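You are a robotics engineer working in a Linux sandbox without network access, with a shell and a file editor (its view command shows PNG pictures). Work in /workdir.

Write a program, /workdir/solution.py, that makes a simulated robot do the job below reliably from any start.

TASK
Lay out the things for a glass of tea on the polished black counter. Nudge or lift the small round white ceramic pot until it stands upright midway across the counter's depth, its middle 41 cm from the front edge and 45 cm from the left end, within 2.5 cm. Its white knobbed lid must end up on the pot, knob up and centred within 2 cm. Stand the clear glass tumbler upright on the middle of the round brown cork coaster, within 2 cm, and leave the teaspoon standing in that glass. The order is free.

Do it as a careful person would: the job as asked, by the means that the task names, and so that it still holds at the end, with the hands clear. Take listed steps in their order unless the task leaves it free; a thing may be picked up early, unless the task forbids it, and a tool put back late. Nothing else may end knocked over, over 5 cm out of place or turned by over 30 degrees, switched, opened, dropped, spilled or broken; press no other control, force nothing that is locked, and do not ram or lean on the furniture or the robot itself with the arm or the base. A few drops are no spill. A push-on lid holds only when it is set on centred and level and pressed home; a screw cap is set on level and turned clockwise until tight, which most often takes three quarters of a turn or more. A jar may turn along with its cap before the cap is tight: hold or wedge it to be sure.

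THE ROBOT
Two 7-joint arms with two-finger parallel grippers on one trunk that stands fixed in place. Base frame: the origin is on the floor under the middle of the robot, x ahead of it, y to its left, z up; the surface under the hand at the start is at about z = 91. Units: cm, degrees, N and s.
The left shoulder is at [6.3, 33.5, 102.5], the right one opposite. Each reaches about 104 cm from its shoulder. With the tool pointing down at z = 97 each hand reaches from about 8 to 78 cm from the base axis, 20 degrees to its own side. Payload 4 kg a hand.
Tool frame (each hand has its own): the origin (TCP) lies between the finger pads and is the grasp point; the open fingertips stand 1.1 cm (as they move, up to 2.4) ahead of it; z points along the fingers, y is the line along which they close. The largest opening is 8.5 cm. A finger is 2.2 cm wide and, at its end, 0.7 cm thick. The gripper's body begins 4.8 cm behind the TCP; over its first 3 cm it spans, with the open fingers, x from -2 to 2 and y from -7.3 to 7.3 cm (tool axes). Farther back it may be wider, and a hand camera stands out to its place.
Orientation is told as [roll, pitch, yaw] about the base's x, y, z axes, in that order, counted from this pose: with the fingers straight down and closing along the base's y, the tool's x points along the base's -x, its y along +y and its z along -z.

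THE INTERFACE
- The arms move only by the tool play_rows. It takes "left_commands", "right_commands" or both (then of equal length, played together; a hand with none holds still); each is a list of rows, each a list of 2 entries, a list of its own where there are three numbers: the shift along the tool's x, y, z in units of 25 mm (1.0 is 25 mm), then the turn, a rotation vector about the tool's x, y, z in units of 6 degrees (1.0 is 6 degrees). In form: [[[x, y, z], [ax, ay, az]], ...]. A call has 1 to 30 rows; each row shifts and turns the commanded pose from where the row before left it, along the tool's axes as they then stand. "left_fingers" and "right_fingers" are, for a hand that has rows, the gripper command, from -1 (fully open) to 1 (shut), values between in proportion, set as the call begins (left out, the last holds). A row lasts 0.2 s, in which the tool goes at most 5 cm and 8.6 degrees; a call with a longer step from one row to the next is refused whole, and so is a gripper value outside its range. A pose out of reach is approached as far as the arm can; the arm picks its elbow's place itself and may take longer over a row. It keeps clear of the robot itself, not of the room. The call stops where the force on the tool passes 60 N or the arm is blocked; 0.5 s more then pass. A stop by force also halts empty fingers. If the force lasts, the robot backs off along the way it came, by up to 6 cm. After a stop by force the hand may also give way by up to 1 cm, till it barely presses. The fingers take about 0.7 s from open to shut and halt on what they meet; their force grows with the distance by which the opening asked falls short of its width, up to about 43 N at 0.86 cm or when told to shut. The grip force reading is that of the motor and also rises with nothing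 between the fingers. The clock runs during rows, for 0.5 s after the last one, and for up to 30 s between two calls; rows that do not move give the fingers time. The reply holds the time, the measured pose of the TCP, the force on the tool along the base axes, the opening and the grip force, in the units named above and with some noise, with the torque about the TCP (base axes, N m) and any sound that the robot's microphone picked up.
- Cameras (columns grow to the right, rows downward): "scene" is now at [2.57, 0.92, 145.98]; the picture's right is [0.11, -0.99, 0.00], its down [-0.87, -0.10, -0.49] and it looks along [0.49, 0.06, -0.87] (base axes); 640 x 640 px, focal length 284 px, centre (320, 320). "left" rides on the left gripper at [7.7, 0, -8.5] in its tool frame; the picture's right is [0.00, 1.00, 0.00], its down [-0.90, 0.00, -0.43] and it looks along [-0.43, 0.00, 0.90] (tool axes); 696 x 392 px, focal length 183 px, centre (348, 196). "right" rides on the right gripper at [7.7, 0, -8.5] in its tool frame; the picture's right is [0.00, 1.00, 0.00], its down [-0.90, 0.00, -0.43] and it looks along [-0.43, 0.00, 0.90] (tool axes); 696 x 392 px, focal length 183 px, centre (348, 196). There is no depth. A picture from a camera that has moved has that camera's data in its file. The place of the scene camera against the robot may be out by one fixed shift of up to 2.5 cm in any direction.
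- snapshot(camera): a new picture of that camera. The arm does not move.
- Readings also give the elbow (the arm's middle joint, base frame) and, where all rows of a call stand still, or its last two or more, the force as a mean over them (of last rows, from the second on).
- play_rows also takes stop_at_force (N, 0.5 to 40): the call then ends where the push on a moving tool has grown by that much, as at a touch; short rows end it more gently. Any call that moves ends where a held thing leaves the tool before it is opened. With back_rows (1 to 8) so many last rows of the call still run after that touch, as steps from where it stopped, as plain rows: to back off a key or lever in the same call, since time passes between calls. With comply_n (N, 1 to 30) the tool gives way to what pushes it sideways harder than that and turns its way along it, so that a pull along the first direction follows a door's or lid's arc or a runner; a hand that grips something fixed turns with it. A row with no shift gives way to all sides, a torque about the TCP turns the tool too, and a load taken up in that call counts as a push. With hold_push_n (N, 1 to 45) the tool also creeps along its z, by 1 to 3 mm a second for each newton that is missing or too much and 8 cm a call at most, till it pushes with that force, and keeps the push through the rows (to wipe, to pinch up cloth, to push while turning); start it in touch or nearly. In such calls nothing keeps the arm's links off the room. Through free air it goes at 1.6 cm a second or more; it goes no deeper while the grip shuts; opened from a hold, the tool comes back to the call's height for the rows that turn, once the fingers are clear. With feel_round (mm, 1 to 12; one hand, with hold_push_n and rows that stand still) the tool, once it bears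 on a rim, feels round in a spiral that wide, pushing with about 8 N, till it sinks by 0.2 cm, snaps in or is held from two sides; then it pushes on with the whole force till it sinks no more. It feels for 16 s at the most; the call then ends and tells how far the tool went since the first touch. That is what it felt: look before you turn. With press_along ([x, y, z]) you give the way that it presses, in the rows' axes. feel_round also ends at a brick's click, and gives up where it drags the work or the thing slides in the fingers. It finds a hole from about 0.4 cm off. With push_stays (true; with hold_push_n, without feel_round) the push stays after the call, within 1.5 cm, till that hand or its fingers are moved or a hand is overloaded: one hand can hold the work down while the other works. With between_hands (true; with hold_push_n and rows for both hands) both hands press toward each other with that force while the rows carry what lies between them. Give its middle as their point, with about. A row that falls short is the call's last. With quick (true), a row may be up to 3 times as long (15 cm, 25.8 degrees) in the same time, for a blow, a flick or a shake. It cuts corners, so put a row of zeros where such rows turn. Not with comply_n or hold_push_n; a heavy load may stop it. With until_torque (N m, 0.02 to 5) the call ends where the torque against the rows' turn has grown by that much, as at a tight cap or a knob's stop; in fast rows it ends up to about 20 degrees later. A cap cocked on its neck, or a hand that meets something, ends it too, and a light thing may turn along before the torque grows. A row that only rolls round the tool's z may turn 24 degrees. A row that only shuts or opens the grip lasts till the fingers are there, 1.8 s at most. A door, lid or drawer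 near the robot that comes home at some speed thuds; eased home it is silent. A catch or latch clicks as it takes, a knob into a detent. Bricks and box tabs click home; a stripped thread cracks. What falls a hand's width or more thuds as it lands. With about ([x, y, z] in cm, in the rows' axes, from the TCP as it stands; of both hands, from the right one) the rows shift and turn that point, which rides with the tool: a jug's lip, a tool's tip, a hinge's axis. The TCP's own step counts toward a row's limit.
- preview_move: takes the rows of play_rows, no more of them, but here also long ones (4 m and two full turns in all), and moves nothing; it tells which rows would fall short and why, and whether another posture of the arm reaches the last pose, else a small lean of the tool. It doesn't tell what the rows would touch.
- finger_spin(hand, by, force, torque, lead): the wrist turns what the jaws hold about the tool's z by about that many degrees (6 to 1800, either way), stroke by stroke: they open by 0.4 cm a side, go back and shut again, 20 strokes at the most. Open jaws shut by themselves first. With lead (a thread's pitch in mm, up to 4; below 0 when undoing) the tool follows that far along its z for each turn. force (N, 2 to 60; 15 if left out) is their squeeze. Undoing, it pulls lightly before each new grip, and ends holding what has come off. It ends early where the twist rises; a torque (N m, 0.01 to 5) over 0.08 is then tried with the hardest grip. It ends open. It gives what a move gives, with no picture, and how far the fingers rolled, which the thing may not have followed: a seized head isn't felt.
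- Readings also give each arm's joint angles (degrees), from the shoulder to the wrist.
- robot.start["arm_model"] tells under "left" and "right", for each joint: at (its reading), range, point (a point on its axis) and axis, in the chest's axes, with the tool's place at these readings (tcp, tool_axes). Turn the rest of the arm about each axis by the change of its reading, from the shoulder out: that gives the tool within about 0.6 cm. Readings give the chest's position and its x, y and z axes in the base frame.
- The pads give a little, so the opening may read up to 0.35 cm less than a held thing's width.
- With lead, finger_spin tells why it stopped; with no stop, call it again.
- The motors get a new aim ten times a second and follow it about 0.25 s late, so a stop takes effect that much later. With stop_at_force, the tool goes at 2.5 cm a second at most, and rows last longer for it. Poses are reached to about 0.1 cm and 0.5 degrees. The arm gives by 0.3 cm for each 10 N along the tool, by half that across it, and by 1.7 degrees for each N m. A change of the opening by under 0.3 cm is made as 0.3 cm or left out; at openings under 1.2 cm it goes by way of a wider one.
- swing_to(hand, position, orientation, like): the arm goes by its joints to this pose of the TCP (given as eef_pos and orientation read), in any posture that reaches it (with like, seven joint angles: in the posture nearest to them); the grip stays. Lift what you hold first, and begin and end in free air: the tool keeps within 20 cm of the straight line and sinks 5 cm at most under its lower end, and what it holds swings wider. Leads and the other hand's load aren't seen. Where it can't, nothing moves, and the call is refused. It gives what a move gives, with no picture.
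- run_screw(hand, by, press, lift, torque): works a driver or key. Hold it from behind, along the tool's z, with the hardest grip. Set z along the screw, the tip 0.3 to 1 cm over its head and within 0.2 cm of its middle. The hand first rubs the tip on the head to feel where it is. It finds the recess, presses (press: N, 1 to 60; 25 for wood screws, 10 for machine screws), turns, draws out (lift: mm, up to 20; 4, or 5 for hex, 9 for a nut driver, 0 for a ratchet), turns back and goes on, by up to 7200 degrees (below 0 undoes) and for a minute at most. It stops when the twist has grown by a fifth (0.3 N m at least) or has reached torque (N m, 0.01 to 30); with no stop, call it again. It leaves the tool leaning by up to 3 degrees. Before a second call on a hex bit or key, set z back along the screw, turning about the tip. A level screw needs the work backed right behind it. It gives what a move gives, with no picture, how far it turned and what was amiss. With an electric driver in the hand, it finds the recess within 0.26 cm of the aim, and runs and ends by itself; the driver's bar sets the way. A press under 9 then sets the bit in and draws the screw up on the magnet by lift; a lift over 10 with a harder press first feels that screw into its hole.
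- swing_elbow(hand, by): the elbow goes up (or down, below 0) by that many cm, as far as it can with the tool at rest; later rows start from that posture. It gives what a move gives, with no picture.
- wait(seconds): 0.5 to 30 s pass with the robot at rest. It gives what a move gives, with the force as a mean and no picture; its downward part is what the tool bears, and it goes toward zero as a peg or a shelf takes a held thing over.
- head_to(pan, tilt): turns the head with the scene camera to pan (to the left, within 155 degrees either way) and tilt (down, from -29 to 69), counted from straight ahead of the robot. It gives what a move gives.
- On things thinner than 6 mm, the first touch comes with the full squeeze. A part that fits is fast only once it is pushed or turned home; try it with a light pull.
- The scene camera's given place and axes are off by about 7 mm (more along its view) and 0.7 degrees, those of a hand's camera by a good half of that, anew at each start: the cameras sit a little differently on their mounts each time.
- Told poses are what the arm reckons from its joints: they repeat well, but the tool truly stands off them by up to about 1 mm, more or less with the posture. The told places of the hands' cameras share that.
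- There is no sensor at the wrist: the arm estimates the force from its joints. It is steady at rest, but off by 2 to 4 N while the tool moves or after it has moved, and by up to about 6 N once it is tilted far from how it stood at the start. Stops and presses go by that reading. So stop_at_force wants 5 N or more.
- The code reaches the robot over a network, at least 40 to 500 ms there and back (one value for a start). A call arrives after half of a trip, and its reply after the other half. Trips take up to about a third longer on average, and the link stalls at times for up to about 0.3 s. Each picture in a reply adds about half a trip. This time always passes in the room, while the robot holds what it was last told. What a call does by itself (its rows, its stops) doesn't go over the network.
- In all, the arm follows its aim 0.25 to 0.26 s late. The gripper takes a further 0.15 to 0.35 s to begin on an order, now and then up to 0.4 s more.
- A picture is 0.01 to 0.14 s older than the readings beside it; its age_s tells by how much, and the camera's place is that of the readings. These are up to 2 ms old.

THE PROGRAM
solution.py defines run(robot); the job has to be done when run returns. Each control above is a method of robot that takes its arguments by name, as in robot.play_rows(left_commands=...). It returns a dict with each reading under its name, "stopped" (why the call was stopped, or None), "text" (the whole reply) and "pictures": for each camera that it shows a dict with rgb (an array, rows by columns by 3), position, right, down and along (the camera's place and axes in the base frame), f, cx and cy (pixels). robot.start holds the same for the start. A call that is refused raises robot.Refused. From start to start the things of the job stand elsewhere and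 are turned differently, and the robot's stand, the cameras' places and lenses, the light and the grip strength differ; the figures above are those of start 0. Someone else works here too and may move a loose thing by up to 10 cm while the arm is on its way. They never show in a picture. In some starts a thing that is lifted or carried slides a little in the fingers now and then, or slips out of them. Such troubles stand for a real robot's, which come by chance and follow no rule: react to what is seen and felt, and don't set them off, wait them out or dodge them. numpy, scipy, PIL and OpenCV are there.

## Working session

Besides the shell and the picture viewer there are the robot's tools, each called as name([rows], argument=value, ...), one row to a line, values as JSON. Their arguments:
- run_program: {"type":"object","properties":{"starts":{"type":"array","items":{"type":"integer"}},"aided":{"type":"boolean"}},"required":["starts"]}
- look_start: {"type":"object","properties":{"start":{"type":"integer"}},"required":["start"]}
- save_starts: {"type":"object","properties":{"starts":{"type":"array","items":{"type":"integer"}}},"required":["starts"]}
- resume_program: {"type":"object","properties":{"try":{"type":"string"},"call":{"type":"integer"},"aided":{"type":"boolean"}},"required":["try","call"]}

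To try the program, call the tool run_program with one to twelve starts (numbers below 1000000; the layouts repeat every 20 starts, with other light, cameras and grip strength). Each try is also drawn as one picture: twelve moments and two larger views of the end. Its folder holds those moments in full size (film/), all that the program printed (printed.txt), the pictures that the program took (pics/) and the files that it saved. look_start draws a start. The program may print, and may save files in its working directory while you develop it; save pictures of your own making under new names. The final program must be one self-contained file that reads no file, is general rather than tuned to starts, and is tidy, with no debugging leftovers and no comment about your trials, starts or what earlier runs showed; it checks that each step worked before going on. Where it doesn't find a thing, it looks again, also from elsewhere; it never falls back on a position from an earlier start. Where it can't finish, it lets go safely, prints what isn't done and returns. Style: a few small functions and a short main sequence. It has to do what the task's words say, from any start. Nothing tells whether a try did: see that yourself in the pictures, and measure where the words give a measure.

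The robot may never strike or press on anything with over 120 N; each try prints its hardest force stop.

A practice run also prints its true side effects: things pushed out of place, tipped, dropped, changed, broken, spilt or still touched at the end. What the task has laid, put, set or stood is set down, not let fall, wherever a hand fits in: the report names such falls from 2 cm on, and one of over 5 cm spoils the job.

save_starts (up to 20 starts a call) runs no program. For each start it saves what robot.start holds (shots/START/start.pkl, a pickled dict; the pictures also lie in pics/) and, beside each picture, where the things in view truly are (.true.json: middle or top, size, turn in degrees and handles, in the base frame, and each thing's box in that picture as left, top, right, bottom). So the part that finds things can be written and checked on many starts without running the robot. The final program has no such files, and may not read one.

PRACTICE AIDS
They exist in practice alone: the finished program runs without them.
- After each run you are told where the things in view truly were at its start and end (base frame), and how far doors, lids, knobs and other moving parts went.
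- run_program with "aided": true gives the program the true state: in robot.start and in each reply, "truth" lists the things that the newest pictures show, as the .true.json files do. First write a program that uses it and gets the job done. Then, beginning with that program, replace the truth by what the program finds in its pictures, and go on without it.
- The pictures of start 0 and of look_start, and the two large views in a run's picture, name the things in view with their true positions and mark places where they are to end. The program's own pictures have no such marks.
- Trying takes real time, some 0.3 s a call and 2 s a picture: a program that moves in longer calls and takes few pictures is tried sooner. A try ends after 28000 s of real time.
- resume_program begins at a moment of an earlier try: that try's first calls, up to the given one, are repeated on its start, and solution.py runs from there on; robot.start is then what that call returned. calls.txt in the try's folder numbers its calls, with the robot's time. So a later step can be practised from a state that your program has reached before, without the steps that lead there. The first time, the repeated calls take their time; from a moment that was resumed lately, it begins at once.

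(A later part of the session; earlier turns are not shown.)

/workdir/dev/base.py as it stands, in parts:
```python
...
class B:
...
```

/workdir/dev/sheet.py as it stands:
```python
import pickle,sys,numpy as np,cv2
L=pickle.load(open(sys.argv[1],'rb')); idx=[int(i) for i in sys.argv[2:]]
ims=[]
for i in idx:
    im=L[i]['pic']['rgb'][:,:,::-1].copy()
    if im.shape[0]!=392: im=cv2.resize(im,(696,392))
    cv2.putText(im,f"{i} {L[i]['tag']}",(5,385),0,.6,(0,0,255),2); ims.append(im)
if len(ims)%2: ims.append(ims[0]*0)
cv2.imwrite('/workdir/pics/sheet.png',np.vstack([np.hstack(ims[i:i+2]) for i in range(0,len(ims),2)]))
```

View /workdir/start0/pics/000_scene.png

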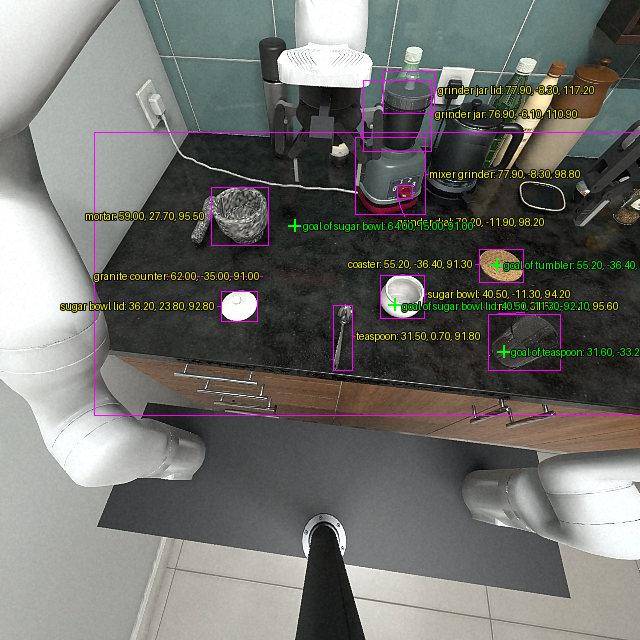

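```bash
cd /workdir; python3 dev/sheet.py runs/007_start3/log.pkl 3 4 5 6 7 8; python3 -c "
import pickle
L=pickle.load(open('runs/007_start3/log.pkl','rb'))
for i,l in enumerate(L): print(i,l['tag'],l['cam'])
for n,t in L[8]['truth'].items(): print(n,t)
"; cat runs/007_start3/out.txt
```

```text
0 start scene
1 start right
2 start left
3 survey left
4 survey right
5 survey left
6 survey left
7 survey right
8 survey right
9 tumbler right
10 tumbler held right
11 tumbler over right
12 tumbler set right
13 sugar bowl left
14 sugar bowl held left
15 sugar bowl over left
16 sugar bowl set left
17 sugar bowl lid left
18 sugar bowl lid held left
19 sugar bowl lid over left
20 sugar bowl lid set left
21 teaspoon left
22 teaspoon held left
23 teaspoon over left
24 teaspoon in left
25 teaspoon set left
sugar bowl {'name': 'sugar bowl', 'centre': [51.9, 3.4, 94.2], 'size': [8.9, 8.9, 6.5], 'yaw': -142.0, 'tilt': 0, 'foot_top_z': [91.0, 97.5]}
granite counter {'name': 'granite counter', 'top': [67.0, -40.0, 91.0], 'size': [180.0, 74.0], 'yaw': -90.0}
sugar bowl lid {'name': 'sugar bowl lid', 'centre': [39.8, 28.9, 92.8], 'size': [7.8, 7.8, 3.6], 'yaw': 144.0, 'tilt': 0, 'foot_top_z': [91.0, 94.6], 'handles': [[39.8, 28.9, 94.2]]}
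tumbler {'name': 'tumbler', 'centre': [34.2, 6.5, 95.6], 'size': [8.0, 7.8, 9.2], 'yaw': -13.0, 'tilt': 0, 'foot_top_z': [91.0, 100.2]}
coaster {'name': 'coaster', 'centre': [61.1, -18.6, 91.3], 'size': [10.0, 10.0, 0.6], 'yaw': 76.0, 'tilt': 0, 'foot_top_z': [91.0, 91.6]}
teaspoon {'name': 'teaspoon', 'centre': [50.3, 27.0, 91.8], 'size': [14.9, 3.2, 1.5], 'yaw': 88.0, 'tilt': 0, 'foot_top_z': [91.0, 92.5], 'handles': [[50.2, 24.9, 91.7]]}
glass {'name': 'glass', 'top': [34.2, 6.5, 92.2], 'size': [4.9, 4.9], 'yaw': -13.0}
mortar {'name': 'mortar', 'centre': [64.0, 40.1, 95.5], 'size': [13.0, 12.7, 9.0], 'yaw': -90.0, 'tilt': 0, 'foot_top_z': [91.0, 100.0]}
top drawer {'name': 'top drawer', 'centre': [52.2, 24.0, 77.9], 'handles': [[27.7, 24.0, 79.7]], 'moves': 'slides', 'axis': [-1.0, 0.0, 0.0], 'now': 0.0, 'shut_open': [0.0, 47.5]}
pestle {'name': 'pestle', 'centre': [66.0, 51.6, 92.9], 'size': [15.1, 3.9, 3.9], 'yaw': -2.0, 'tilt': 0, 'foot_top_z': [91.0, 94.9], 'handles': [[63.0, 51.7, 92.6]]}
grinder dial {'name': 'grinder dial', 'centre': [75.2, -16.9, 98.2], 'handles': [[74.5, -17.2, 98.2]], 'moves': 'turns', 'axis': [0.91, 0.42, 0.0], 'pivot': [75.8, -16.6, 98.2], 'now': 0.0, 'shut_open': [0.0, 144.0]}
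kettle switch {'name': 'kettle switch', 'centre': [79.3, -34.8, 94.8], 'handles': [[78.9, -35.0, 95.2]], 'moves': 'turns', 'axis': [0.37, -0.93, 0.0], 'pivot': [83.0, -33.4, 94.8], 'now': 0.0, 'shut_open': [0.0, 14.0]}
grinder cord {'name': 'grinder cord', 'centre': [87.7, 27.8, 92.4], 'corners': [[94.3, 52.1, 95.8], [94.2, 52.1, 97.3], [81.5, -5.4, 92.6], [81.5, -5.4, 92.6]], 'top_z': 103.0}
grinder jar {'name': 'grinder jar', 'centre': [81.9, -11.1, 110.9], 'size': [13.9, 9.0, 11.8], 'yaw': 115.0, 'tilt': 0, 'foot_top_z': [105.0, 116.8], 'handles': [[79.4, -5.7, 110.9]]}
grinder jar lid {'name': 'grinder jar lid', 'centre': [82.9, -13.3, 117.2], 'size': [10.1, 10.1, 4.7], 'yaw': 115.0, 'tilt': 0, 'foot_top_z': [114.8, 119.5]}
mixer grinder {'name': 'mixer grinder', 'centre': [82.9, -13.3, 98.8], 'size': [15.9, 15.9, 15.6], 'yaw': -65.0, 'tilt': 0, 'foot_top_z': [91.0, 106.6]}
kettle {'name': 'kettle', 'centre': [88.1, -34.3, 101.4], 'size': [19.5, 13.2, 17.5], 'yaw': -98.0, 'tilt': 0, 'foot_top_z': [92.6, 110.1], 'handles': [[87.0, -42.3, 103.4]]}
kettle base {'name': 'kettle base', 'centre': [88.5, -31.1, 92.1], 'size': [15.6, 15.6, 2.3], 'yaw': -98.0, 'tilt': 0, 'foot_top_z': [91.0, 93.3]}
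grip 0 7.92 41.0 [-0.9, -0.9, 0.6] None
   TRUE tumbler [34.2, 6.5, 95.6] -13.0 0 [91.0, 100.2]
   TRUE tumbler [34.3, 6.5, 106.6] -14.0 0 [102.0, 111.3]
7.92 41.4
   TRUE tumbler [61.2, -18.6, 106.6] -53.0 0 [102.0, 111.3]
STOP stopped in row 8 (right hand): the force on the tool changed by as much as was asked; the commanded pose now lies on the row's line, as far along as the tool got
down at [-0.02       -0.01        0.00506831] [-0.2, 0.1, -0.6]
grip 8.52 8.52 0.0 [-0.3, 0.2, 1.7] None
   TRUE tumbler [61.1, -18.6, 96.2] -53.0 0 [91.6, 100.8]
grip 0 7.8 41.3 [-1.9, 1.5, 3.1] None
   TRUE sugar bowl [51.9, 3.4, 94.3] -142.0 0 [91.0, 97.5]
   TRUE sugar bowl [51.9, 3.4, 105.3] -142.0 0 [102.0, 108.5]
7.8 41.3
   TRUE sugar bowl [69.0, 10.1, 105.1] -129.0 0 [101.9, 108.4]
STOP stopped in row 8 (left hand): the force on the tool changed by as much as was asked; the commanded pose now lies on the row's line, as far along as the tool got
down at [-0.11036911 -0.05984571  0.01771274] [-1.3, -2.5, 1.8]
grip 8.52 8.52 0.1 [-1.3, -2.1, 3.7] None
   TRUE sugar bowl [68.9, 9.9, 94.2] -129.0 0 [91.0, 97.5]
grip 0 1.99 41.9 [-2.9, -1.5, 2.4] None
   TRUE sugar bowl lid [39.8, 28.9, 92.8] 144.0 0 [91.0, 94.6]
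   TRUE sugar bowl lid [39.8, 28.9, 103.8] 144.0 0 [102.0, 105.6]
1.99 41.9
   TRUE sugar bowl lid [68.8, 9.8, 103.7] 131.0 0 [101.9, 105.5]
STOP stopped in row 9 (left hand): the force on the tool changed by as much as was asked; the commanded pose now lies on the row's line, as far along as the tool got
down at [-0.04577416 -0.01715223 -0.07266929] [-1.0, -0.3, 3.8]
grip 4 4.04 0.1 [-1.1, -0.3, 3.6] None
   TRUE sugar bowl lid [68.8, 9.9, 98.6] 131.0 0 [96.8, 100.4]
STOP stopped in row 11 (left hand): the force on the tool changed by as much as was asked; the commanded pose now lies on the row's line, as far along as the tool got
touch [ 0.05822689 -0.05169989  0.47864598] [-1.8, -2.0, 1.0]
[ 0.04822689 -0.05169989  0.58864598] [0.1, -0.4, 2.2]
grip 0 0.89 41.7 [0.2, -0.6, 2.2] None
   TRUE teaspoon [50.3, 27.0, 91.8] 88.0 0 [91.0, 92.5]
   TRUE teaspoon [50.3, 27.0, 104.1] 88.0 1 [103.2, 104.9]
left -> [ 61.1 -18.4 114.4] [ 91.44682621 -50.        ] got [61.02, -18.46, 114.48] q [26.9, 45.0, -0.1, 41.2, -45.3, 71.3, -112.3] el [32.8, 20.03, 132.28] F [-1.7, -2.1, 1.3] o 0.89 t 116.1
   TRUE teaspoon [61.0, -19.3, 110.1] 92.0 75 [102.7, 117.5]
STOP stopped in row 8 (left hand): the force on the tool changed by as much as was asked; the commanded pose now lies on the row's line, as far along as the tool got
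in [ 0.049825   -0.04920094 -0.06943626]
   TRUE teaspoon [61.1, -19.3, 99.9] 92.0 74 [92.5, 107.3]
grip 3 2.95 0.0 [-2.2, -1.3, 1.5] None
   TRUE teaspoon [61.3, -20.2, 98.7] 94.0 53 [92.2, 105.2]
```

View /workdir/pics/sheet.png

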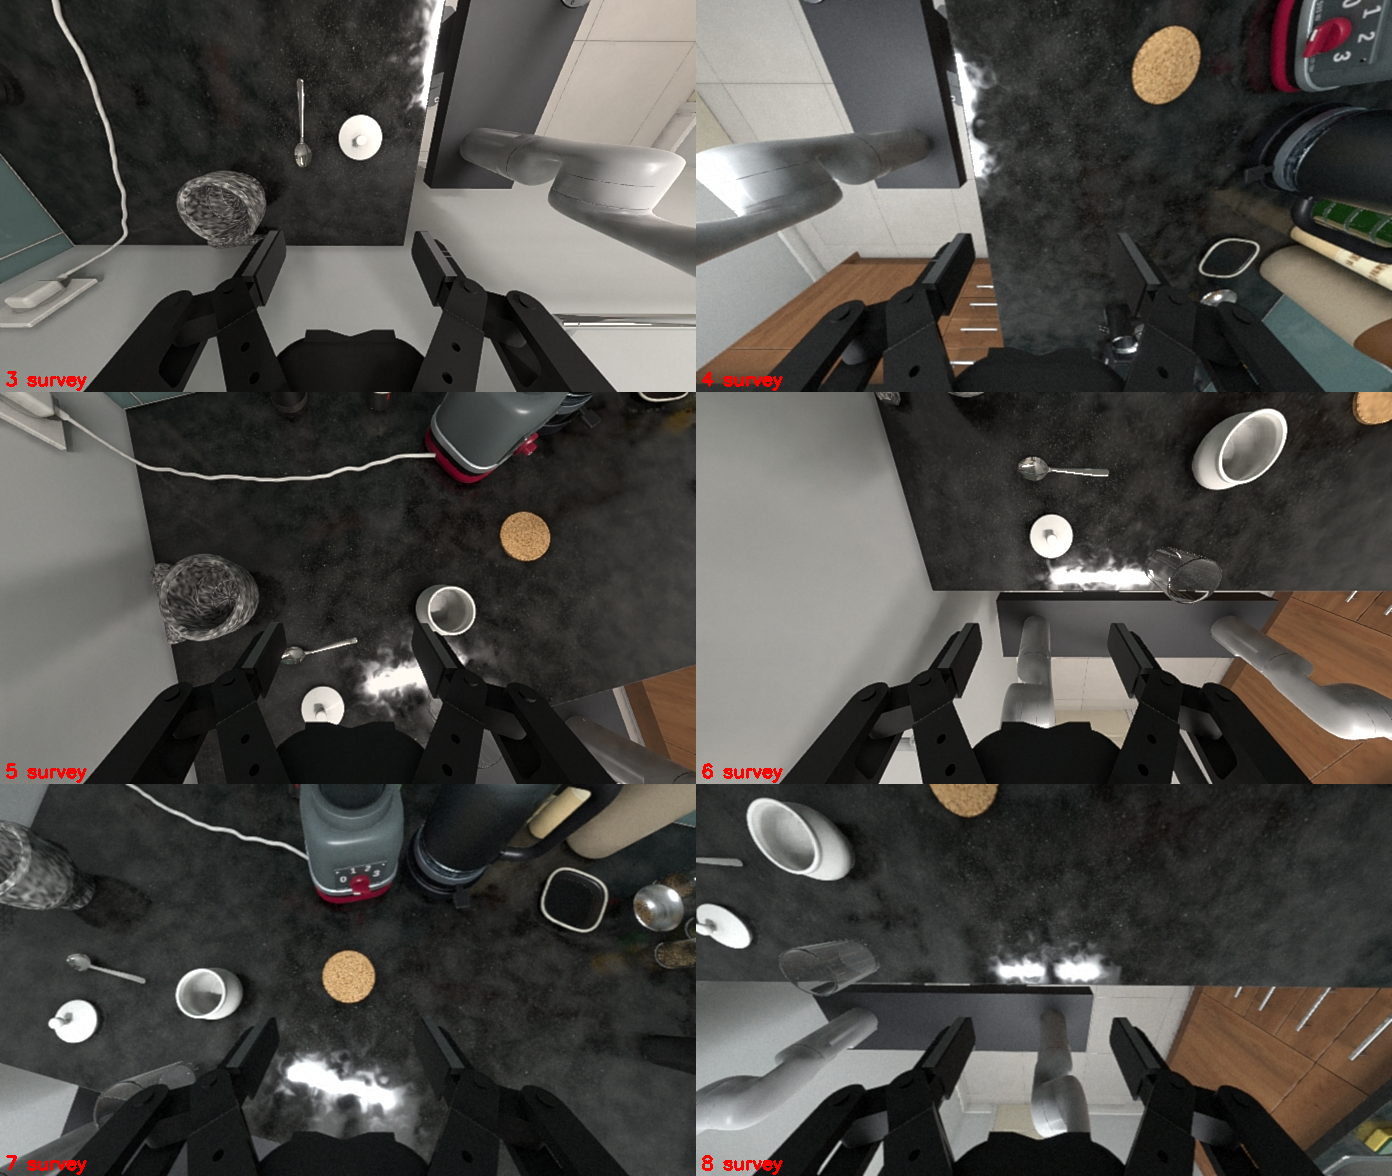

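```bash
cd /workdir; python3 dev/sheet.py runs/007_start3/log.pkl 9 10 11 12 13 14 15 16; cp pics/sheet.png pics/sheet1.png; python3 dev/sheet.py runs/007_start3/log.pkl 17 18 19 20 21 22 23 25
```

```text
(no output)
```

View /workdir/pics/sheet1.png

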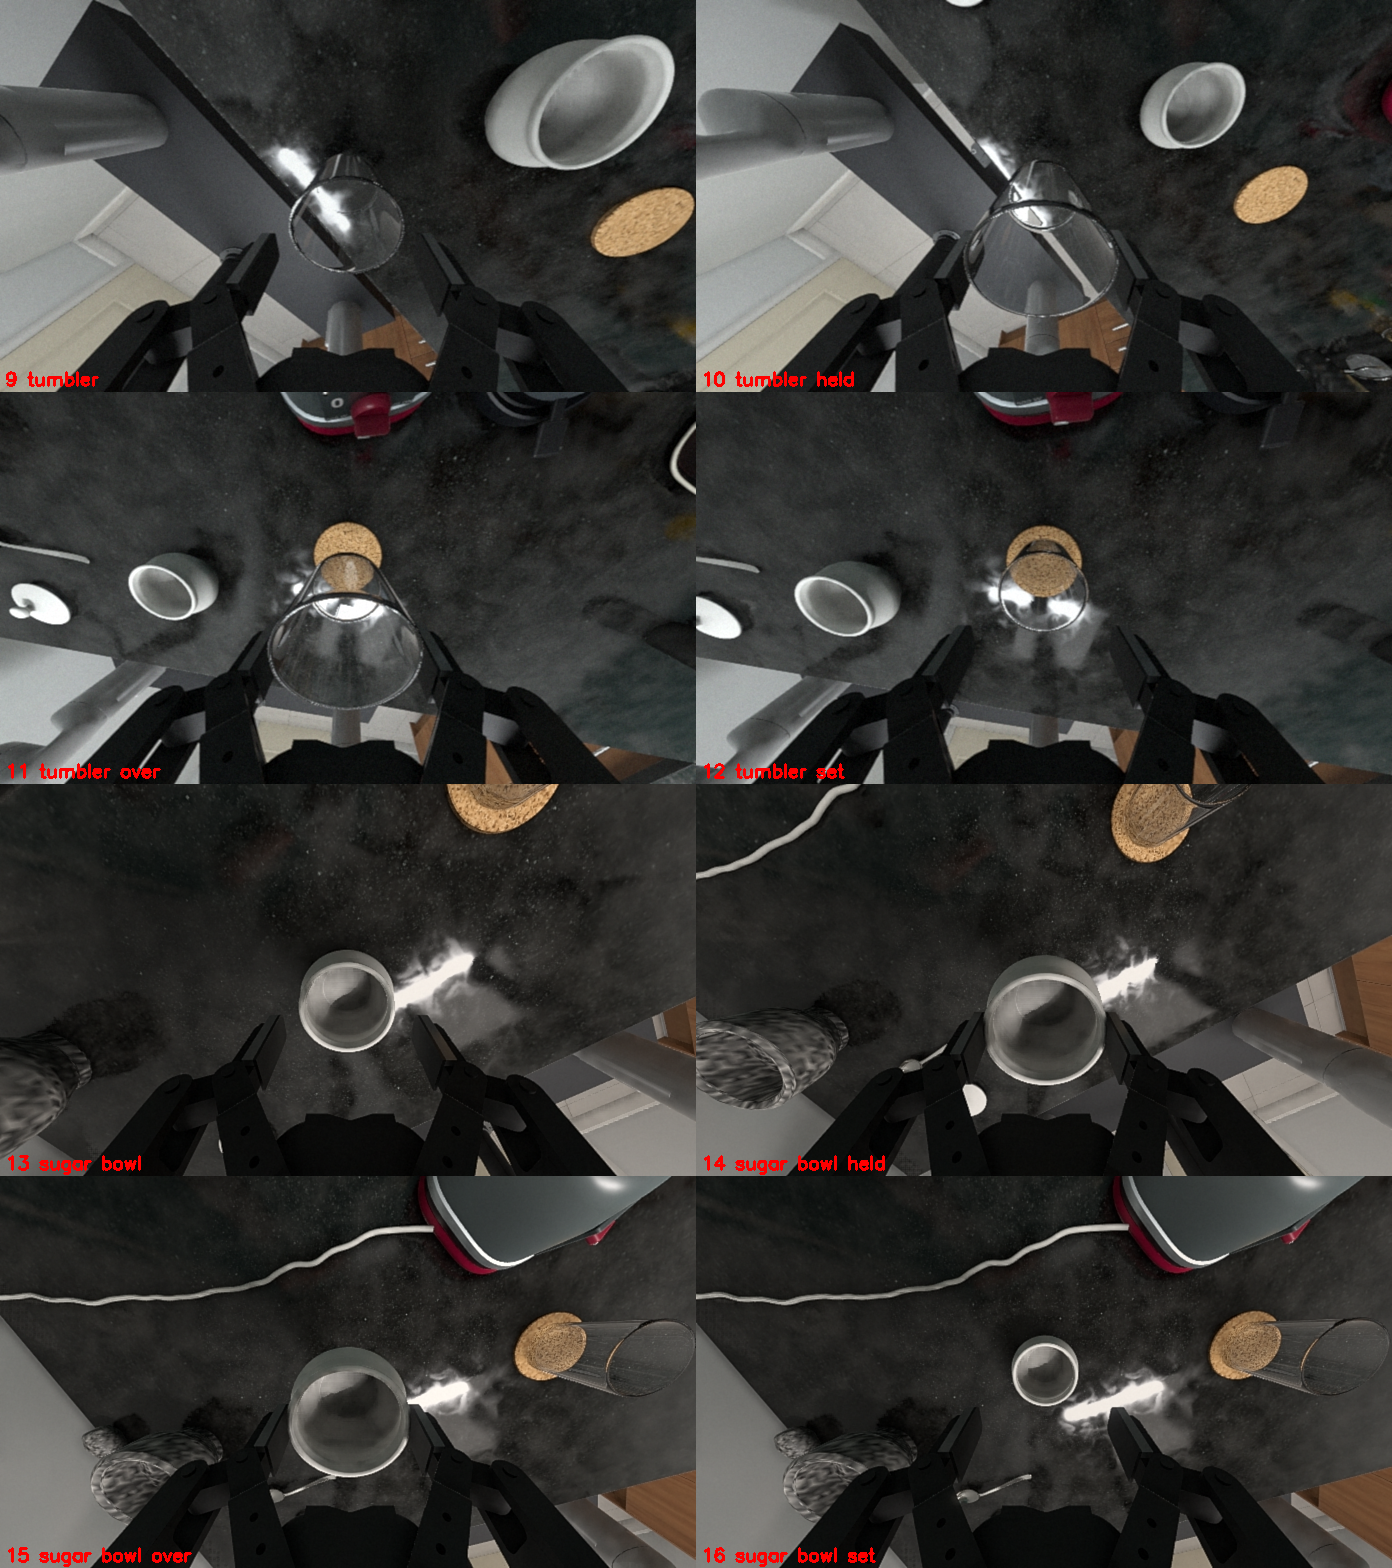

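View /workdir/pics/sheet.png

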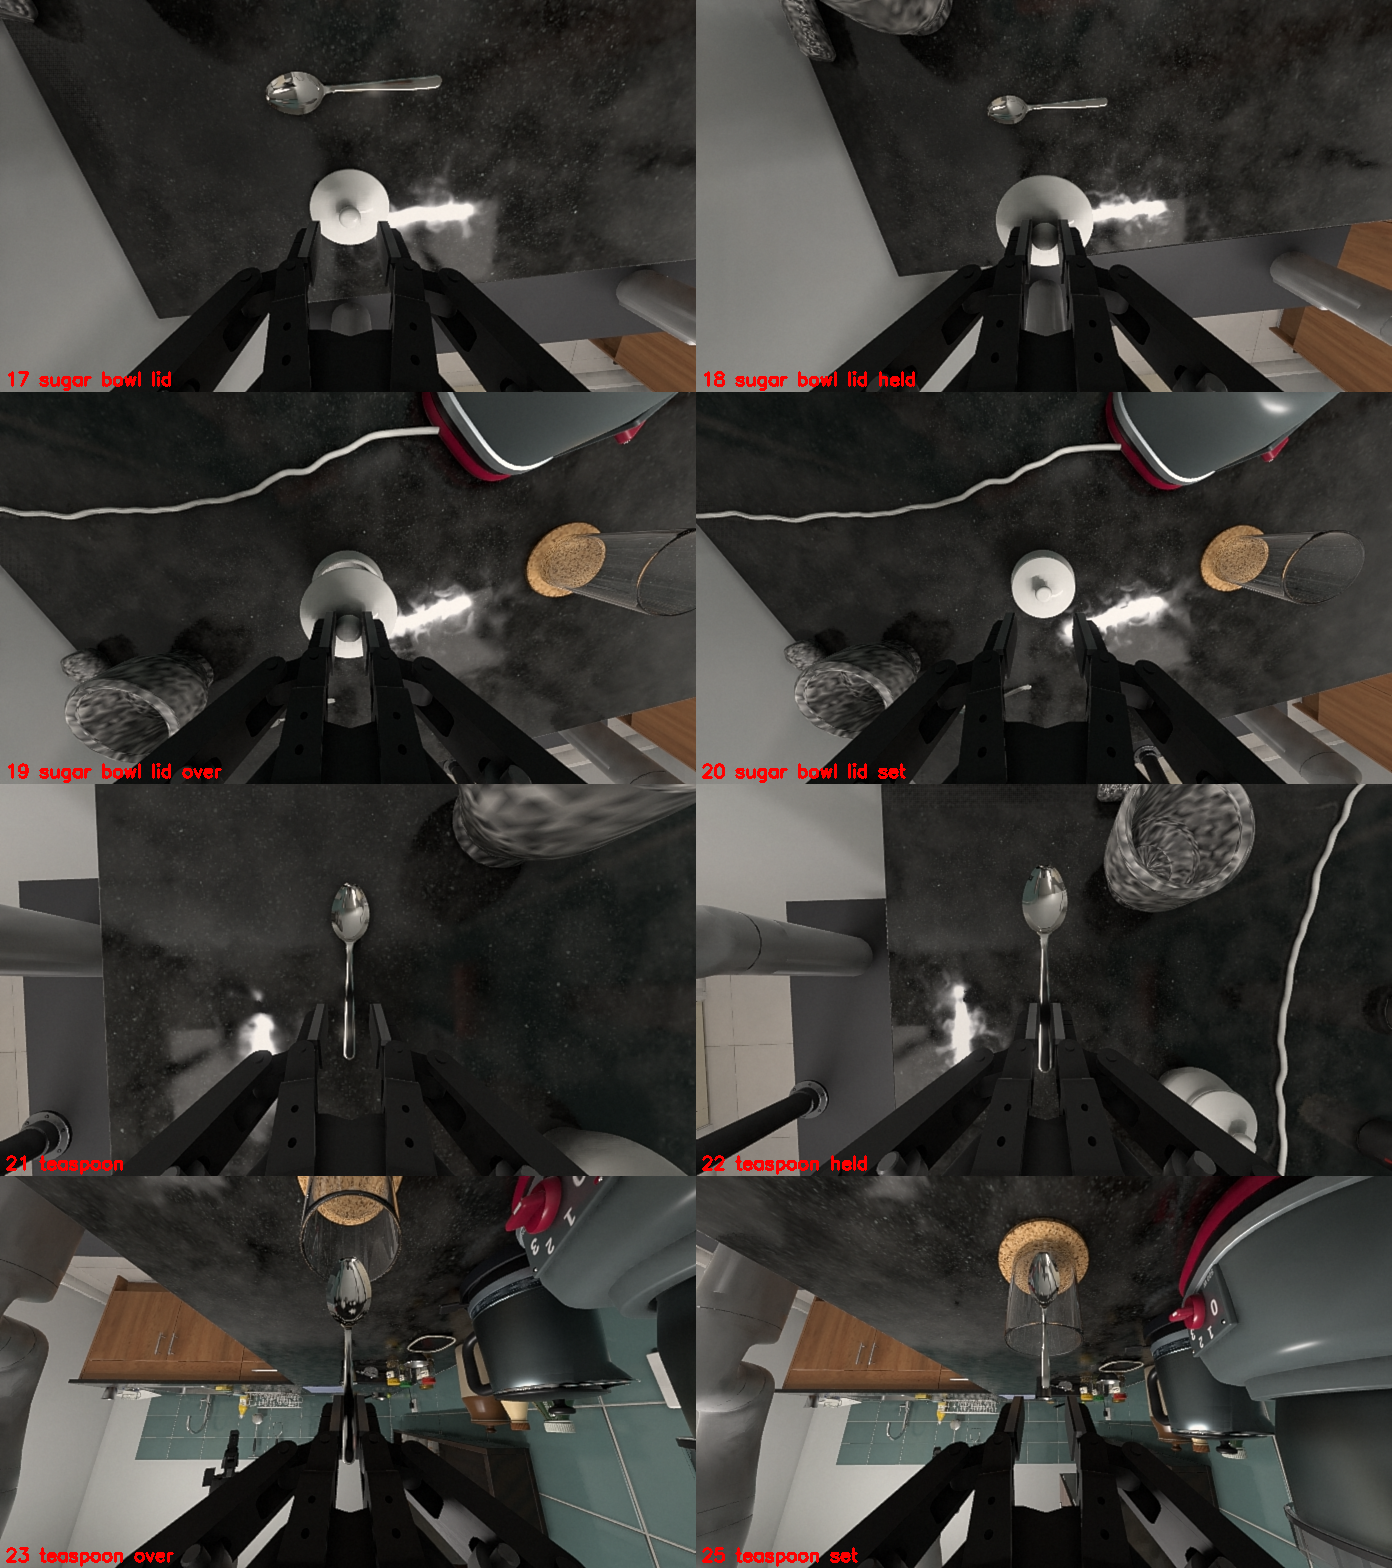

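```bash
cd /workdir; cat > dev/layouts.py <<'E'
import json,glob,numpy as np,pickle
def truth(s):
    T={}
    for f in sorted(glob.glob(f'/workdir/shots/{s}/pics/*.true.json')):
        d=json.load(open(f)); d=d if isinstance(d,list) else d.get('things',d)
        for t in d: T[t['name']]=t
    return T
if __name__=='__main__':
  for s in range(20):
    T=truth(s); top=T['granite counter']['top']; st=pickle.load(open(f'/workdir/shots/{s}/start.pkl','rb'))
    f=lambda n:(tuple(np.round(T[n]['centre'][:2]).astype(int).tolist()) if n in T else None)
    print(s,'edge',top[0]-39,'wall',top[1]+95,'pot',f('sugar bowl'),'lid',f('sugar bowl lid'),'gl',f('tumbler'),'co',f('coaster'),'sp',f('teaspoon'),T.get('teaspoon',{}).get('yaw'),'mo',f('mortar'),'L',np.round(st['left_eef_pos']),'R',np.round(st['right_eef_pos']))
E
python3 dev/layouts.py; python3 -c "
import pickle,json
st=pickle.load(open('/workdir/shots/0/start.pkl','rb')); print(st.keys()); print(json.dumps(st['arm_model']['left']))"
```

```text
0 edge 23.0 wall 60.0 pot (40, -11) lid (36, 24) gl (32, -33) co (55, -36) sp (32, 1) -5.0 mo (59, 28) L [ 46.   6. 118.] R [ 35. -30. 123.]
1 edge 23.0 wall 55.0 pot (38, 9) lid (30, 23) gl (35, -5) co (55, -26) sp (34, 42) 101.0 mo (50, 36) L [ 32.  19. 123.] R [ 36. -12. 116.]
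2 edge 33.0 wall 55.0 pot (61, -7) lid (40, 7) gl (39, -33) co (67, -23) sp (44, 24) -165.0 mo (69, 31) L [ 43.  15. 113.] R [ 39. -25. 115.]
3 edge 28.0 wall 55.0 pot (52, 3) lid (40, 29) gl (34, 6) co (61, -19) sp (50, 27) 88.0 mo (64, 40) L [ 41.  21. 115.] R [ 36. -12. 121.]
4 edge 28.0 wall 55.0 pot (57, 6) lid (33, 0) gl (38, -20) co (51, -15) sp (42, 39) -79.0 mo None L [ 35.  14. 119.] R [ 42. -19. 113.]
5 edge 28.0 wall 55.0 pot (44, -14) lid (55, 10) gl (53, -28) co (62, -10) sp (36, 19) 134.0 mo None L [ 36.  10. 117.] R [ 33. -19. 120.]
6 edge 28.0 wall 55.0 pot (40, -5) lid (47, 23) gl (56, -11) co (57, -27) sp (40, 8) 24.0 mo (64, 25) L [ 36.  11. 120.] R [ 34. -16. 122.]
7 edge 23.0 wall 55.0 pot (52, 14) lid (28, 16) gl (36, -13) co (33, -28) sp (30, 35) -149.0 mo (49, 36) L [ 34.  15. 119.] R [ 36. -10. 117.]
8 edge 23.0 wall 60.0 pot (33, 6) lid (48, 19) gl (27, -29) co (47, -18) sp (32, 33) -70.0 mo (51, 41) L [ 34.  17. 121.] R [ 34. -15. 116.]
9 edge 28.0 wall 55.0 pot (53, 9) lid (33, -4) gl (45, -6) co (47, -42) sp (37, 23) -99.0 mo (64, 27) L [ 44.  13. 113.] R [ 33. -19. 121.]
10 edge 33.0 wall 60.0 pot (42, 10) lid (49, 34) gl (45, -34) co (51, -3) sp (56, 20) 162.0 mo (69, 36) L [ 41.  21. 113.] R [ 36. -11. 116.]
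11 edge 28.0 wall 55.0 pot (52, 16) lid (35, -3) gl (48, -7) co (54, -26) sp (38, 26) 166.0 mo (53, 36) L [ 34.  16. 119.] R [ 34. -16. 122.]
12 edge 38.0 wall 55.0 pot (56, 1) lid (59, 18) gl (53, -24) co (69, -13) sp (42, 44) -90.0 mo (64, 36) L [ 35.  14. 120.] R [ 43. -16. 113.]
13 edge 28.0 wall 55.0 pot (66, -11) lid (39, 1) gl (49, -39) co (39, -20) sp (40, 20) -80.0 mo (64, 23) L [ 37.   7. 117.] R [ 35. -30. 119.]
14 edge 33.0 wall 60.0 pot (57, -12) lid (38, 27) gl (37, -5) co (77, -33) sp (52, 38) 107.0 mo (69, 31) L [ 42.  20. 113.] R [ 36. -12. 118.]
15 edge 33.0 wall 55.0 pot (69, -5) lid (50, 10) gl (52, -42) co (44, -28) sp (64, 12) 62.0 mo (69, 29) L [ 44.  12. 113.] R [ 40. -22. 116.]
16 edge 33.0 wall 60.0 pot (51, -5) lid (65, 3) gl (50, -33) co (66, -29) sp (38, 26) -77.0 mo (69, 32) L [ 35.  13. 116.] R [ 40. -22. 113.]
17 edge 28.0 wall 55.0 pot (57, 14) lid (39, -3) gl (41, -33) co (61, -29) sp (33, 25) -103.0 mo (69, 36) L [ 43.  17. 113.] R [ 33. -18. 119.]
18 edge 28.0 wall 55.0 pot (62, 13) lid (43, -5) gl (40, -29) co (57, -33) sp (41, 36) 5.0 mo (56, 36) L [ 42.  18. 113.] R [ 39. -24. 113.]
19 edge 28.0 wall 55.0 pot (59, 17) lid (41, 18) gl (42, -36) co (61, -31) sp (37, 39) 70.0 mo (56, 36) L [ 35.  13. 115.] R [ 34. -16. 122.]
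dict_keys(['stopped', 'text', 'clock', 'left_eef_pos', 'left_orientation', 'left_ft_force', 'left_ft_torque', 'left_opening', 'left_finger_force', 'left_joint angles', 'left_elbow', 'right_eef_pos', 'right_orientation', 'right_ft_force', 'right_ft_torque', 'right_opening', 'right_finger_force', 'right_joint angles', 'right_elbow', 'chest position', 'chest axes', 'head pan, tilt', 'pictures', 'arm_model'])
{"at": [29.27, 25.77, -10.57, 48.73, 4.7, 105.79, 142.48], "range": [[-175.0, 175.0], [-126.0, 126.0], [-175.0, 175.0], [2.0, 145.0], [-175.0, 175.0], [-117.0, 117.0], [-175.0, 175.0]], "point": [[6.0, 33.0, -12.84], [6.26, 33.47, 0.0], [14.55, 29.55, 18.95], [22.13, 24.59, 37.94], [37.64, 11.88, 43.68], [45.71, 5.66, 46.57], [45.71, 5.63, 29.83]], "axis": [[0.0, 0.0, -1.0], [0.4889, 0.8723, 0.0], [0.3792, -0.2126, 0.9006], [0.6247, 0.7768, -0.0797], [0.7632, -0.5858, 0.2729], [0.6091, 0.7931, -0.0008], [0.0002, -0.0012, -1.0]], "slides": [false, false, false, false, false, false, false], "tcp": [45.71, 5.61, 15.62], "tool_axes": [[-1.0, 0.0, -0.0002], [0.0, 1.0, -0.0012], [0.0002, -0.0012, -1.0]]}
```

```bash
cd /workdir; cat > dev/v1.py <<'E'
import cv2, numpy as np
from scipy.spatial.transform import Rotation
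from scipy.optimize import least_squares
TOP=91.
class View:
    def __init__(self, picture, mount):
        axes = np.column_stack([picture[k] for k in ("right", "down", "along")])
        self.position = picture["position"] + axes @ mount[:3]
        self.axes = axes @ Rotation.from_rotvec(mount[3:6], degrees=True).as_matrix()
        self.f, self.centre = picture["f"], np.array([picture["cx"], picture["cy"]]) - 0.5
        self.rgb = picture["rgb"]
    def pixels(self, points):
        q = (points - self.position) @ self.axes
        return self.centre + self.f * q[..., :2] / np.maximum(q[..., 2:], 1e-3)
    def plan(self, points, tone):
        uv = self.pixels(points).astype("f")
        image = np.sqrt(np.maximum(self.rgb @ np.float32(tone), 0) + 5)
        seen = ((uv > 2) & (uv < np.array(image.shape[::-1]) - 3)).all(-1)
        return cv2.remap(image, uv, None, cv2.INTER_CUBIC, borderMode=cv2.BORDER_REPLICATE), seen
def grid(low, high, z, step):
    x, y = np.meshgrid(*(np.arange(a, b, step) for a, b in zip(low, high)), indexing="ij")
    return np.stack([x, y, np.full_like(x, z)], -1)
def blur(a,s): return cv2.GaussianBlur(a,(0,0),s)
P=dict(K=1.,eps=.3,b1=.7,b2=.9)
def edges(view, points, step, tone, power):
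    image, seen = view.plan(points, tone)
    image = blur(image, P['b1'])
    g = cv2.Scharr(image, -1, 0, 1) + 1j * cv2.Scharr(image, -1, 1, 0)
    e = abs(g) ** 2
    g = (seen * g / np.sqrt(e + P['K']*blur(e, 0.8 / step) + P['eps'])) ** power
    return blur(g.real, P['b2']) + 1j * blur(g.imag, P['b2']), seen
def ring(r, z, inward=1, n=48):
    e = np.exp(2j * np.pi * np.arange(n) / n)
    return np.column_stack([r * e, -inward*e, np.full(n, z)])
def spoon_outline():
    s=np.linspace(-7,1.8,14); w=np.interp(s,[-7,-5.5,-3,0,1.8],[.45,.58,.44,.25,.22]); z=np.interp(s,[-7,-5.5,1.8],[.2,.2,1.4])
    a=np.linspace(-2.6,2.6,20); bowl=4.95+2.5*np.cos(a)+1.6j*np.sin(a); nb=1.6*np.cos(a)+2.5j*np.sin(a)
    Q=np.r_[s+1j*w,s-1j*w,bowl]; N=np.r_[np.full(14,-1j),np.full(14,1j),-nb/abs(nb)]; Z=np.r_[z,z,np.interp(bowl.real,[2.5,7.4],[1.3,.8])]
    return np.column_stack([Q,N,np.round(Z/.3)*.3])
GREY=(.3,.5,.2); BROWN=(1,0,-1); WHITE=(0,.3,.7)
MODEL={'pot':(np.vstack([ring(3.87,6.3),ring(3.35,6.3,-1)]),GREY,1),'lid':(ring(3.9,.8),GREY,1),'glass':(np.vstack([ring(3.85,9.15),ring(3.1,.2,1,12)]),GREY,2),'coaster':(ring(5,.5),BROWN,1),'spoon':(spoon_outline(),GREY,2)}
NAME={'pot':'sugar bowl','lid':'sugar bowl lid','glass':'tumbler','coaster':'coaster','spoon':'teaspoon'}
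def search(model, views, low, high, step, turns, base=TOP):
    outline,tone,power=model
    pad = int(abs(outline[:, 0]).max() / step) + 2
    layers = {}
    for z in np.unique(outline[:, 2]):
        points = grid(np.array(low) - pad * step, np.array(high) + pad * step, base + z.real, step)
        found, seen = zip(*(edges(v, points, step, tone, power) for v in views))
        layers[z] = sum(found) / np.sqrt(np.maximum(sum(seen), 1), dtype='f')
    points = points[pad:-pad, pad:-pad]
    scores = np.zeros((len(turns),) + points.shape[:2], "f")
    for score, turn in zip(scores, np.exp(1j * np.radians(turns))):
        for at, normal, z in outline:
            at = np.round(at * turn / step) + pad * (1 + 1j)
            patch = layers[z][int(at.real):, int(at.imag):][:score.shape[0], :score.shape[1]]
            score += (patch * np.complex64(normal * turn).conjugate() ** power).real
    return scores / len(outline), points
E
cat > dev/data.py <<'E'
import sys,pickle,glob,numpy as np,os
sys.path.insert(0,'/workdir/dev')
import vis0
def load():
    A=pickle.load(open('/workdir/dev/M6.pkl','rb')); out=[]
    for d in sorted(glob.glob('/workdir/runs/00[67]_start*')):
        s=int(d.split('start')[1])
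        if s not in A: continue
        out.append((d.split('/')[-1],pickle.load(open(d+'/log.pkl','rb')),A[s]))
    return out
E
cat > /tmp/d2.py <<'E'
import sys; sys.path.insert(0,'dev')
from v1 import *
import data,time
for d,L,A in data.load():
    V=[View(l['pic'],A[l['cam']]) for l in L if l['cam']!='scene' and l['tag'] in('start','survey')]
    T=L[8]['truth']; top=T['granite counter']['top']; lo=(top[0]-38,-55); hi=(top[0]+12,top[1]+93)
    line=f'{d:12s} '
    t0=time.time()
    for n,m in MODEL.items():
        turns=np.arange(0,360,4) if n=='spoon' else [0]
        S,G=search(m,V,lo,hi,.2,turns); B=S.max(0); c=np.array(T[NAME[n]]['centre'])
        d=np.linalg.norm(G[...,:2]-c[:2],axis=-1); i=np.unravel_index(np.where(d<1.5,B,-9).argmax(),B.shape); j=np.unravel_index(np.where(d>4,B,-9).argmax(),B.shape)
        near=min(MODEL,key=lambda k:np.linalg.norm(G[j][:2]-T[NAME[k]]['centre'][:2])); dn=np.linalg.norm(G[j][:2]-T[NAME[near]]['centre'][:2])
        line+=f"{n} {B[i]:.2f}/{B[j]:.2f}({near[:2] if dn<8 else '--'}) e{d[i]:.1f}"+(f" {(turns[S[:,i[0],i[1]].argmax()]-T[NAME[n]]['yaw']+180)%360-180:.0f}" if n=='spoon' else '')+' | '
    print(line,round(time.time()-t0,1))
E
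python3 /tmp/d2.py; python3 -c "
import pickle;A=pickle.load(open('dev/M6.pkl','rb'))
for s in A: print(s,{k:v.round(2).tolist() for k,v in A[s].items()})"
```

```text
006_start10  pot 0.97/0.20(co) e0.1 | lid 1.80/0.70(co) e0.1 | glass 0.54/0.30(--) e0.2 | coaster 1.92/0.57(li) e0.1 | spoon 1.12/0.55(sp) e0.1 -2 |  1.9
006_start12  pot 0.83/0.24(po) e0.1 | lid 1.94/0.77(po) e0.1 | glass 0.79/0.33(--) e0.0 | coaster 1.61/0.79(li) e0.1 | spoon 1.03/0.52(--) e0.2 2 |  1.8
006_start14  pot 1.07/0.21(--) e0.2 | lid 1.85/0.85(po) e0.0 | glass 0.56/0.30(--) e0.2 | coaster 1.52/0.40(li) e0.1 | spoon 1.08/0.58(sp) e0.0 -3 |  1.7
006_start2   pot 0.52/0.23(gl) e0.3 | lid 1.45/0.72(co) e0.1 | glass 0.43/0.27(co) e0.0 | coaster 1.81/0.28(--) e0.0 | spoon 1.03/0.58(sp) e0.2 1 |  1.6
006_start3   pot 0.92/0.20(--) e0.1 | lid 1.90/0.85(co) e0.1 | glass 0.54/0.26(--) e0.1 | coaster 2.00/0.40(po) e0.1 | spoon 1.19/0.69(sp) e0.1 0 |  1.6
006_start4   pot 0.84/0.27(gl) e0.1 | lid 1.19/0.84(co) e0.1 | glass 0.76/0.29(po) e0.1 | coaster 2.09/0.37(co) e0.0 | spoon 1.15/0.50(sp) e0.2 -1 |  1.5
006_start5   pot 0.98/0.23(po) e0.1 | lid 1.87/0.78(po) e0.1 | glass 0.62/0.29(--) e0.2 | coaster 1.69/0.89(li) e0.1 | spoon 1.07/0.60(sp) e0.2 -2 |  1.6
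006_start6   pot 0.88/0.22(--) e0.2 | lid 1.96/0.82(co) e0.1 | glass 0.62/0.31(--) e0.2 | coaster 2.03/0.36(co) e0.1 | spoon 1.06/0.54(sp) e0.3 0 |  1.7
006_start7   pot 1.09/0.20(--) e0.1 | lid 1.81/0.69(po) e0.1 | glass 0.63/0.38(--) e0.1 | coaster 1.85/0.27(--) e0.1 | spoon 0.95/0.54(li) e0.1 -3 |  1.7
006_start8   pot 0.75/0.21(--) e0.1 | lid 1.94/0.93(co) e0.1 | glass 0.55/0.31(po) e0.1 | coaster 2.08/0.64(li) e0.0 | spoon 1.08/0.51(sp) e0.1 2 |  1.8
006_start9   pot 0.89/0.22(--) e0.1 | lid 1.31/0.75(po) e0.1 | glass 0.64/0.31(co) e0.0 | coaster 1.63/0.64(sp) e0.1 | spoon 1.24/0.56(sp) e0.0 -1 |  1.8
007_start3   pot 0.89/0.20(--) e0.1 | lid 1.86/0.77(co) e0.1 | glass 0.48/0.27(--) e0.1 | coaster 1.86/0.35(--) e0.1 | spoon 1.16/0.64(sp) e0.1 0 |  1.9
007_start5   pot 1.01/0.22(--) e0.2 | lid 1.79/0.76(--) e0.1 | glass 0.65/0.30(co) e0.2 | coaster 1.52/0.81(li) e0.1 | spoon 1.02/0.54(sp) e0.2 -2 |  2.0
007_start6   pot 0.87/0.22(--) e0.3 | lid 1.95/0.71(co) e0.1 | glass 0.53/0.32(co) e0.2 | coaster 1.86/0.35(--) e0.1 | spoon 1.03/0.52(sp) e0.1 0 |  2.0
007_start9   pot 0.83/0.20(--) e0.1 | lid 1.25/0.73(--) e0.1 | glass 0.61/0.30(co) e0.0 | coaster 1.56/0.59(li) e0.1 | spoon 1.16/0.55(sp) e0.0 -1 |  2.0
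2 {'left': [-0.15, -0.35, 0.36, -0.29, -0.21, -0.14, 91.11], 'right': [0.25, 0.3, 0.44, 0.28, 0.19, -0.06, 91.06]}
3 {'left': [-0.08, -0.19, -0.28, -0.09, 0.11, -0.02, 91.05], 'right': [0.17, -0.13, 0.57, 0.28, -0.24, -0.07, 90.99]}
4 {'left': [-0.04, 0.0, 0.17, 0.11, 0.24, 0.09, 91.12], 'right': [-0.03, -0.07, -0.27, 0.35, 0.2, 0.17, 91.02]}
5 {'left': [0.07, 0.28, 0.13, 0.23, -0.05, -0.02, 91.2], 'right': [0.25, 0.05, 0.24, -0.22, -0.15, -0.17, 91.01]}
6 {'left': [0.02, 0.1, 0.09, 0.25, -0.13, -0.25, 90.96], 'right': [0.01, 0.04, -0.09, 0.38, 0.03, 0.28, 91.02]}
7 {'left': [0.37, -0.38, 0.53, 0.12, -0.33, 0.06, 91.01], 'right': [0.05, -0.39, -0.42, 0.31, -0.01, -0.07, 91.09]}
8 {'left': [0.08, -0.15, -0.15, -0.05, -0.36, 0.17, 90.98], 'right': [-0.23, -0.17, 0.5, 0.58, 0.26, -0.11, 90.98]}
9 {'left': [-0.32, 0.22, 0.75, -0.46, -0.14, -0.1, 90.94], 'right': [-0.14, 0.22, -0.91, -0.0, 0.29, -0.06, 91.02]}
10 {'left': [-0.22, 0.18, 0.15, -0.44, -0.13, 0.21, 90.99], 'right': [-0.14, 0.02, 0.74, 0.03, 0.33, 0.02, 90.92]}
12 {'left': [-0.26, -0.39, -0.66, 0.08, -0.22, 0.27, 91.04], 'right': [-0.02, 0.12, -1.01, -0.35, -0.14, 0.07, 90.96]}
14 {'left': [-0.24, -0.05, -0.17, -0.19, 0.45, -0.13, 90.98], 'right': [-0.13, -0.03, 0.0, 0.55, -0.57, -0.12, 90.98]}
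```

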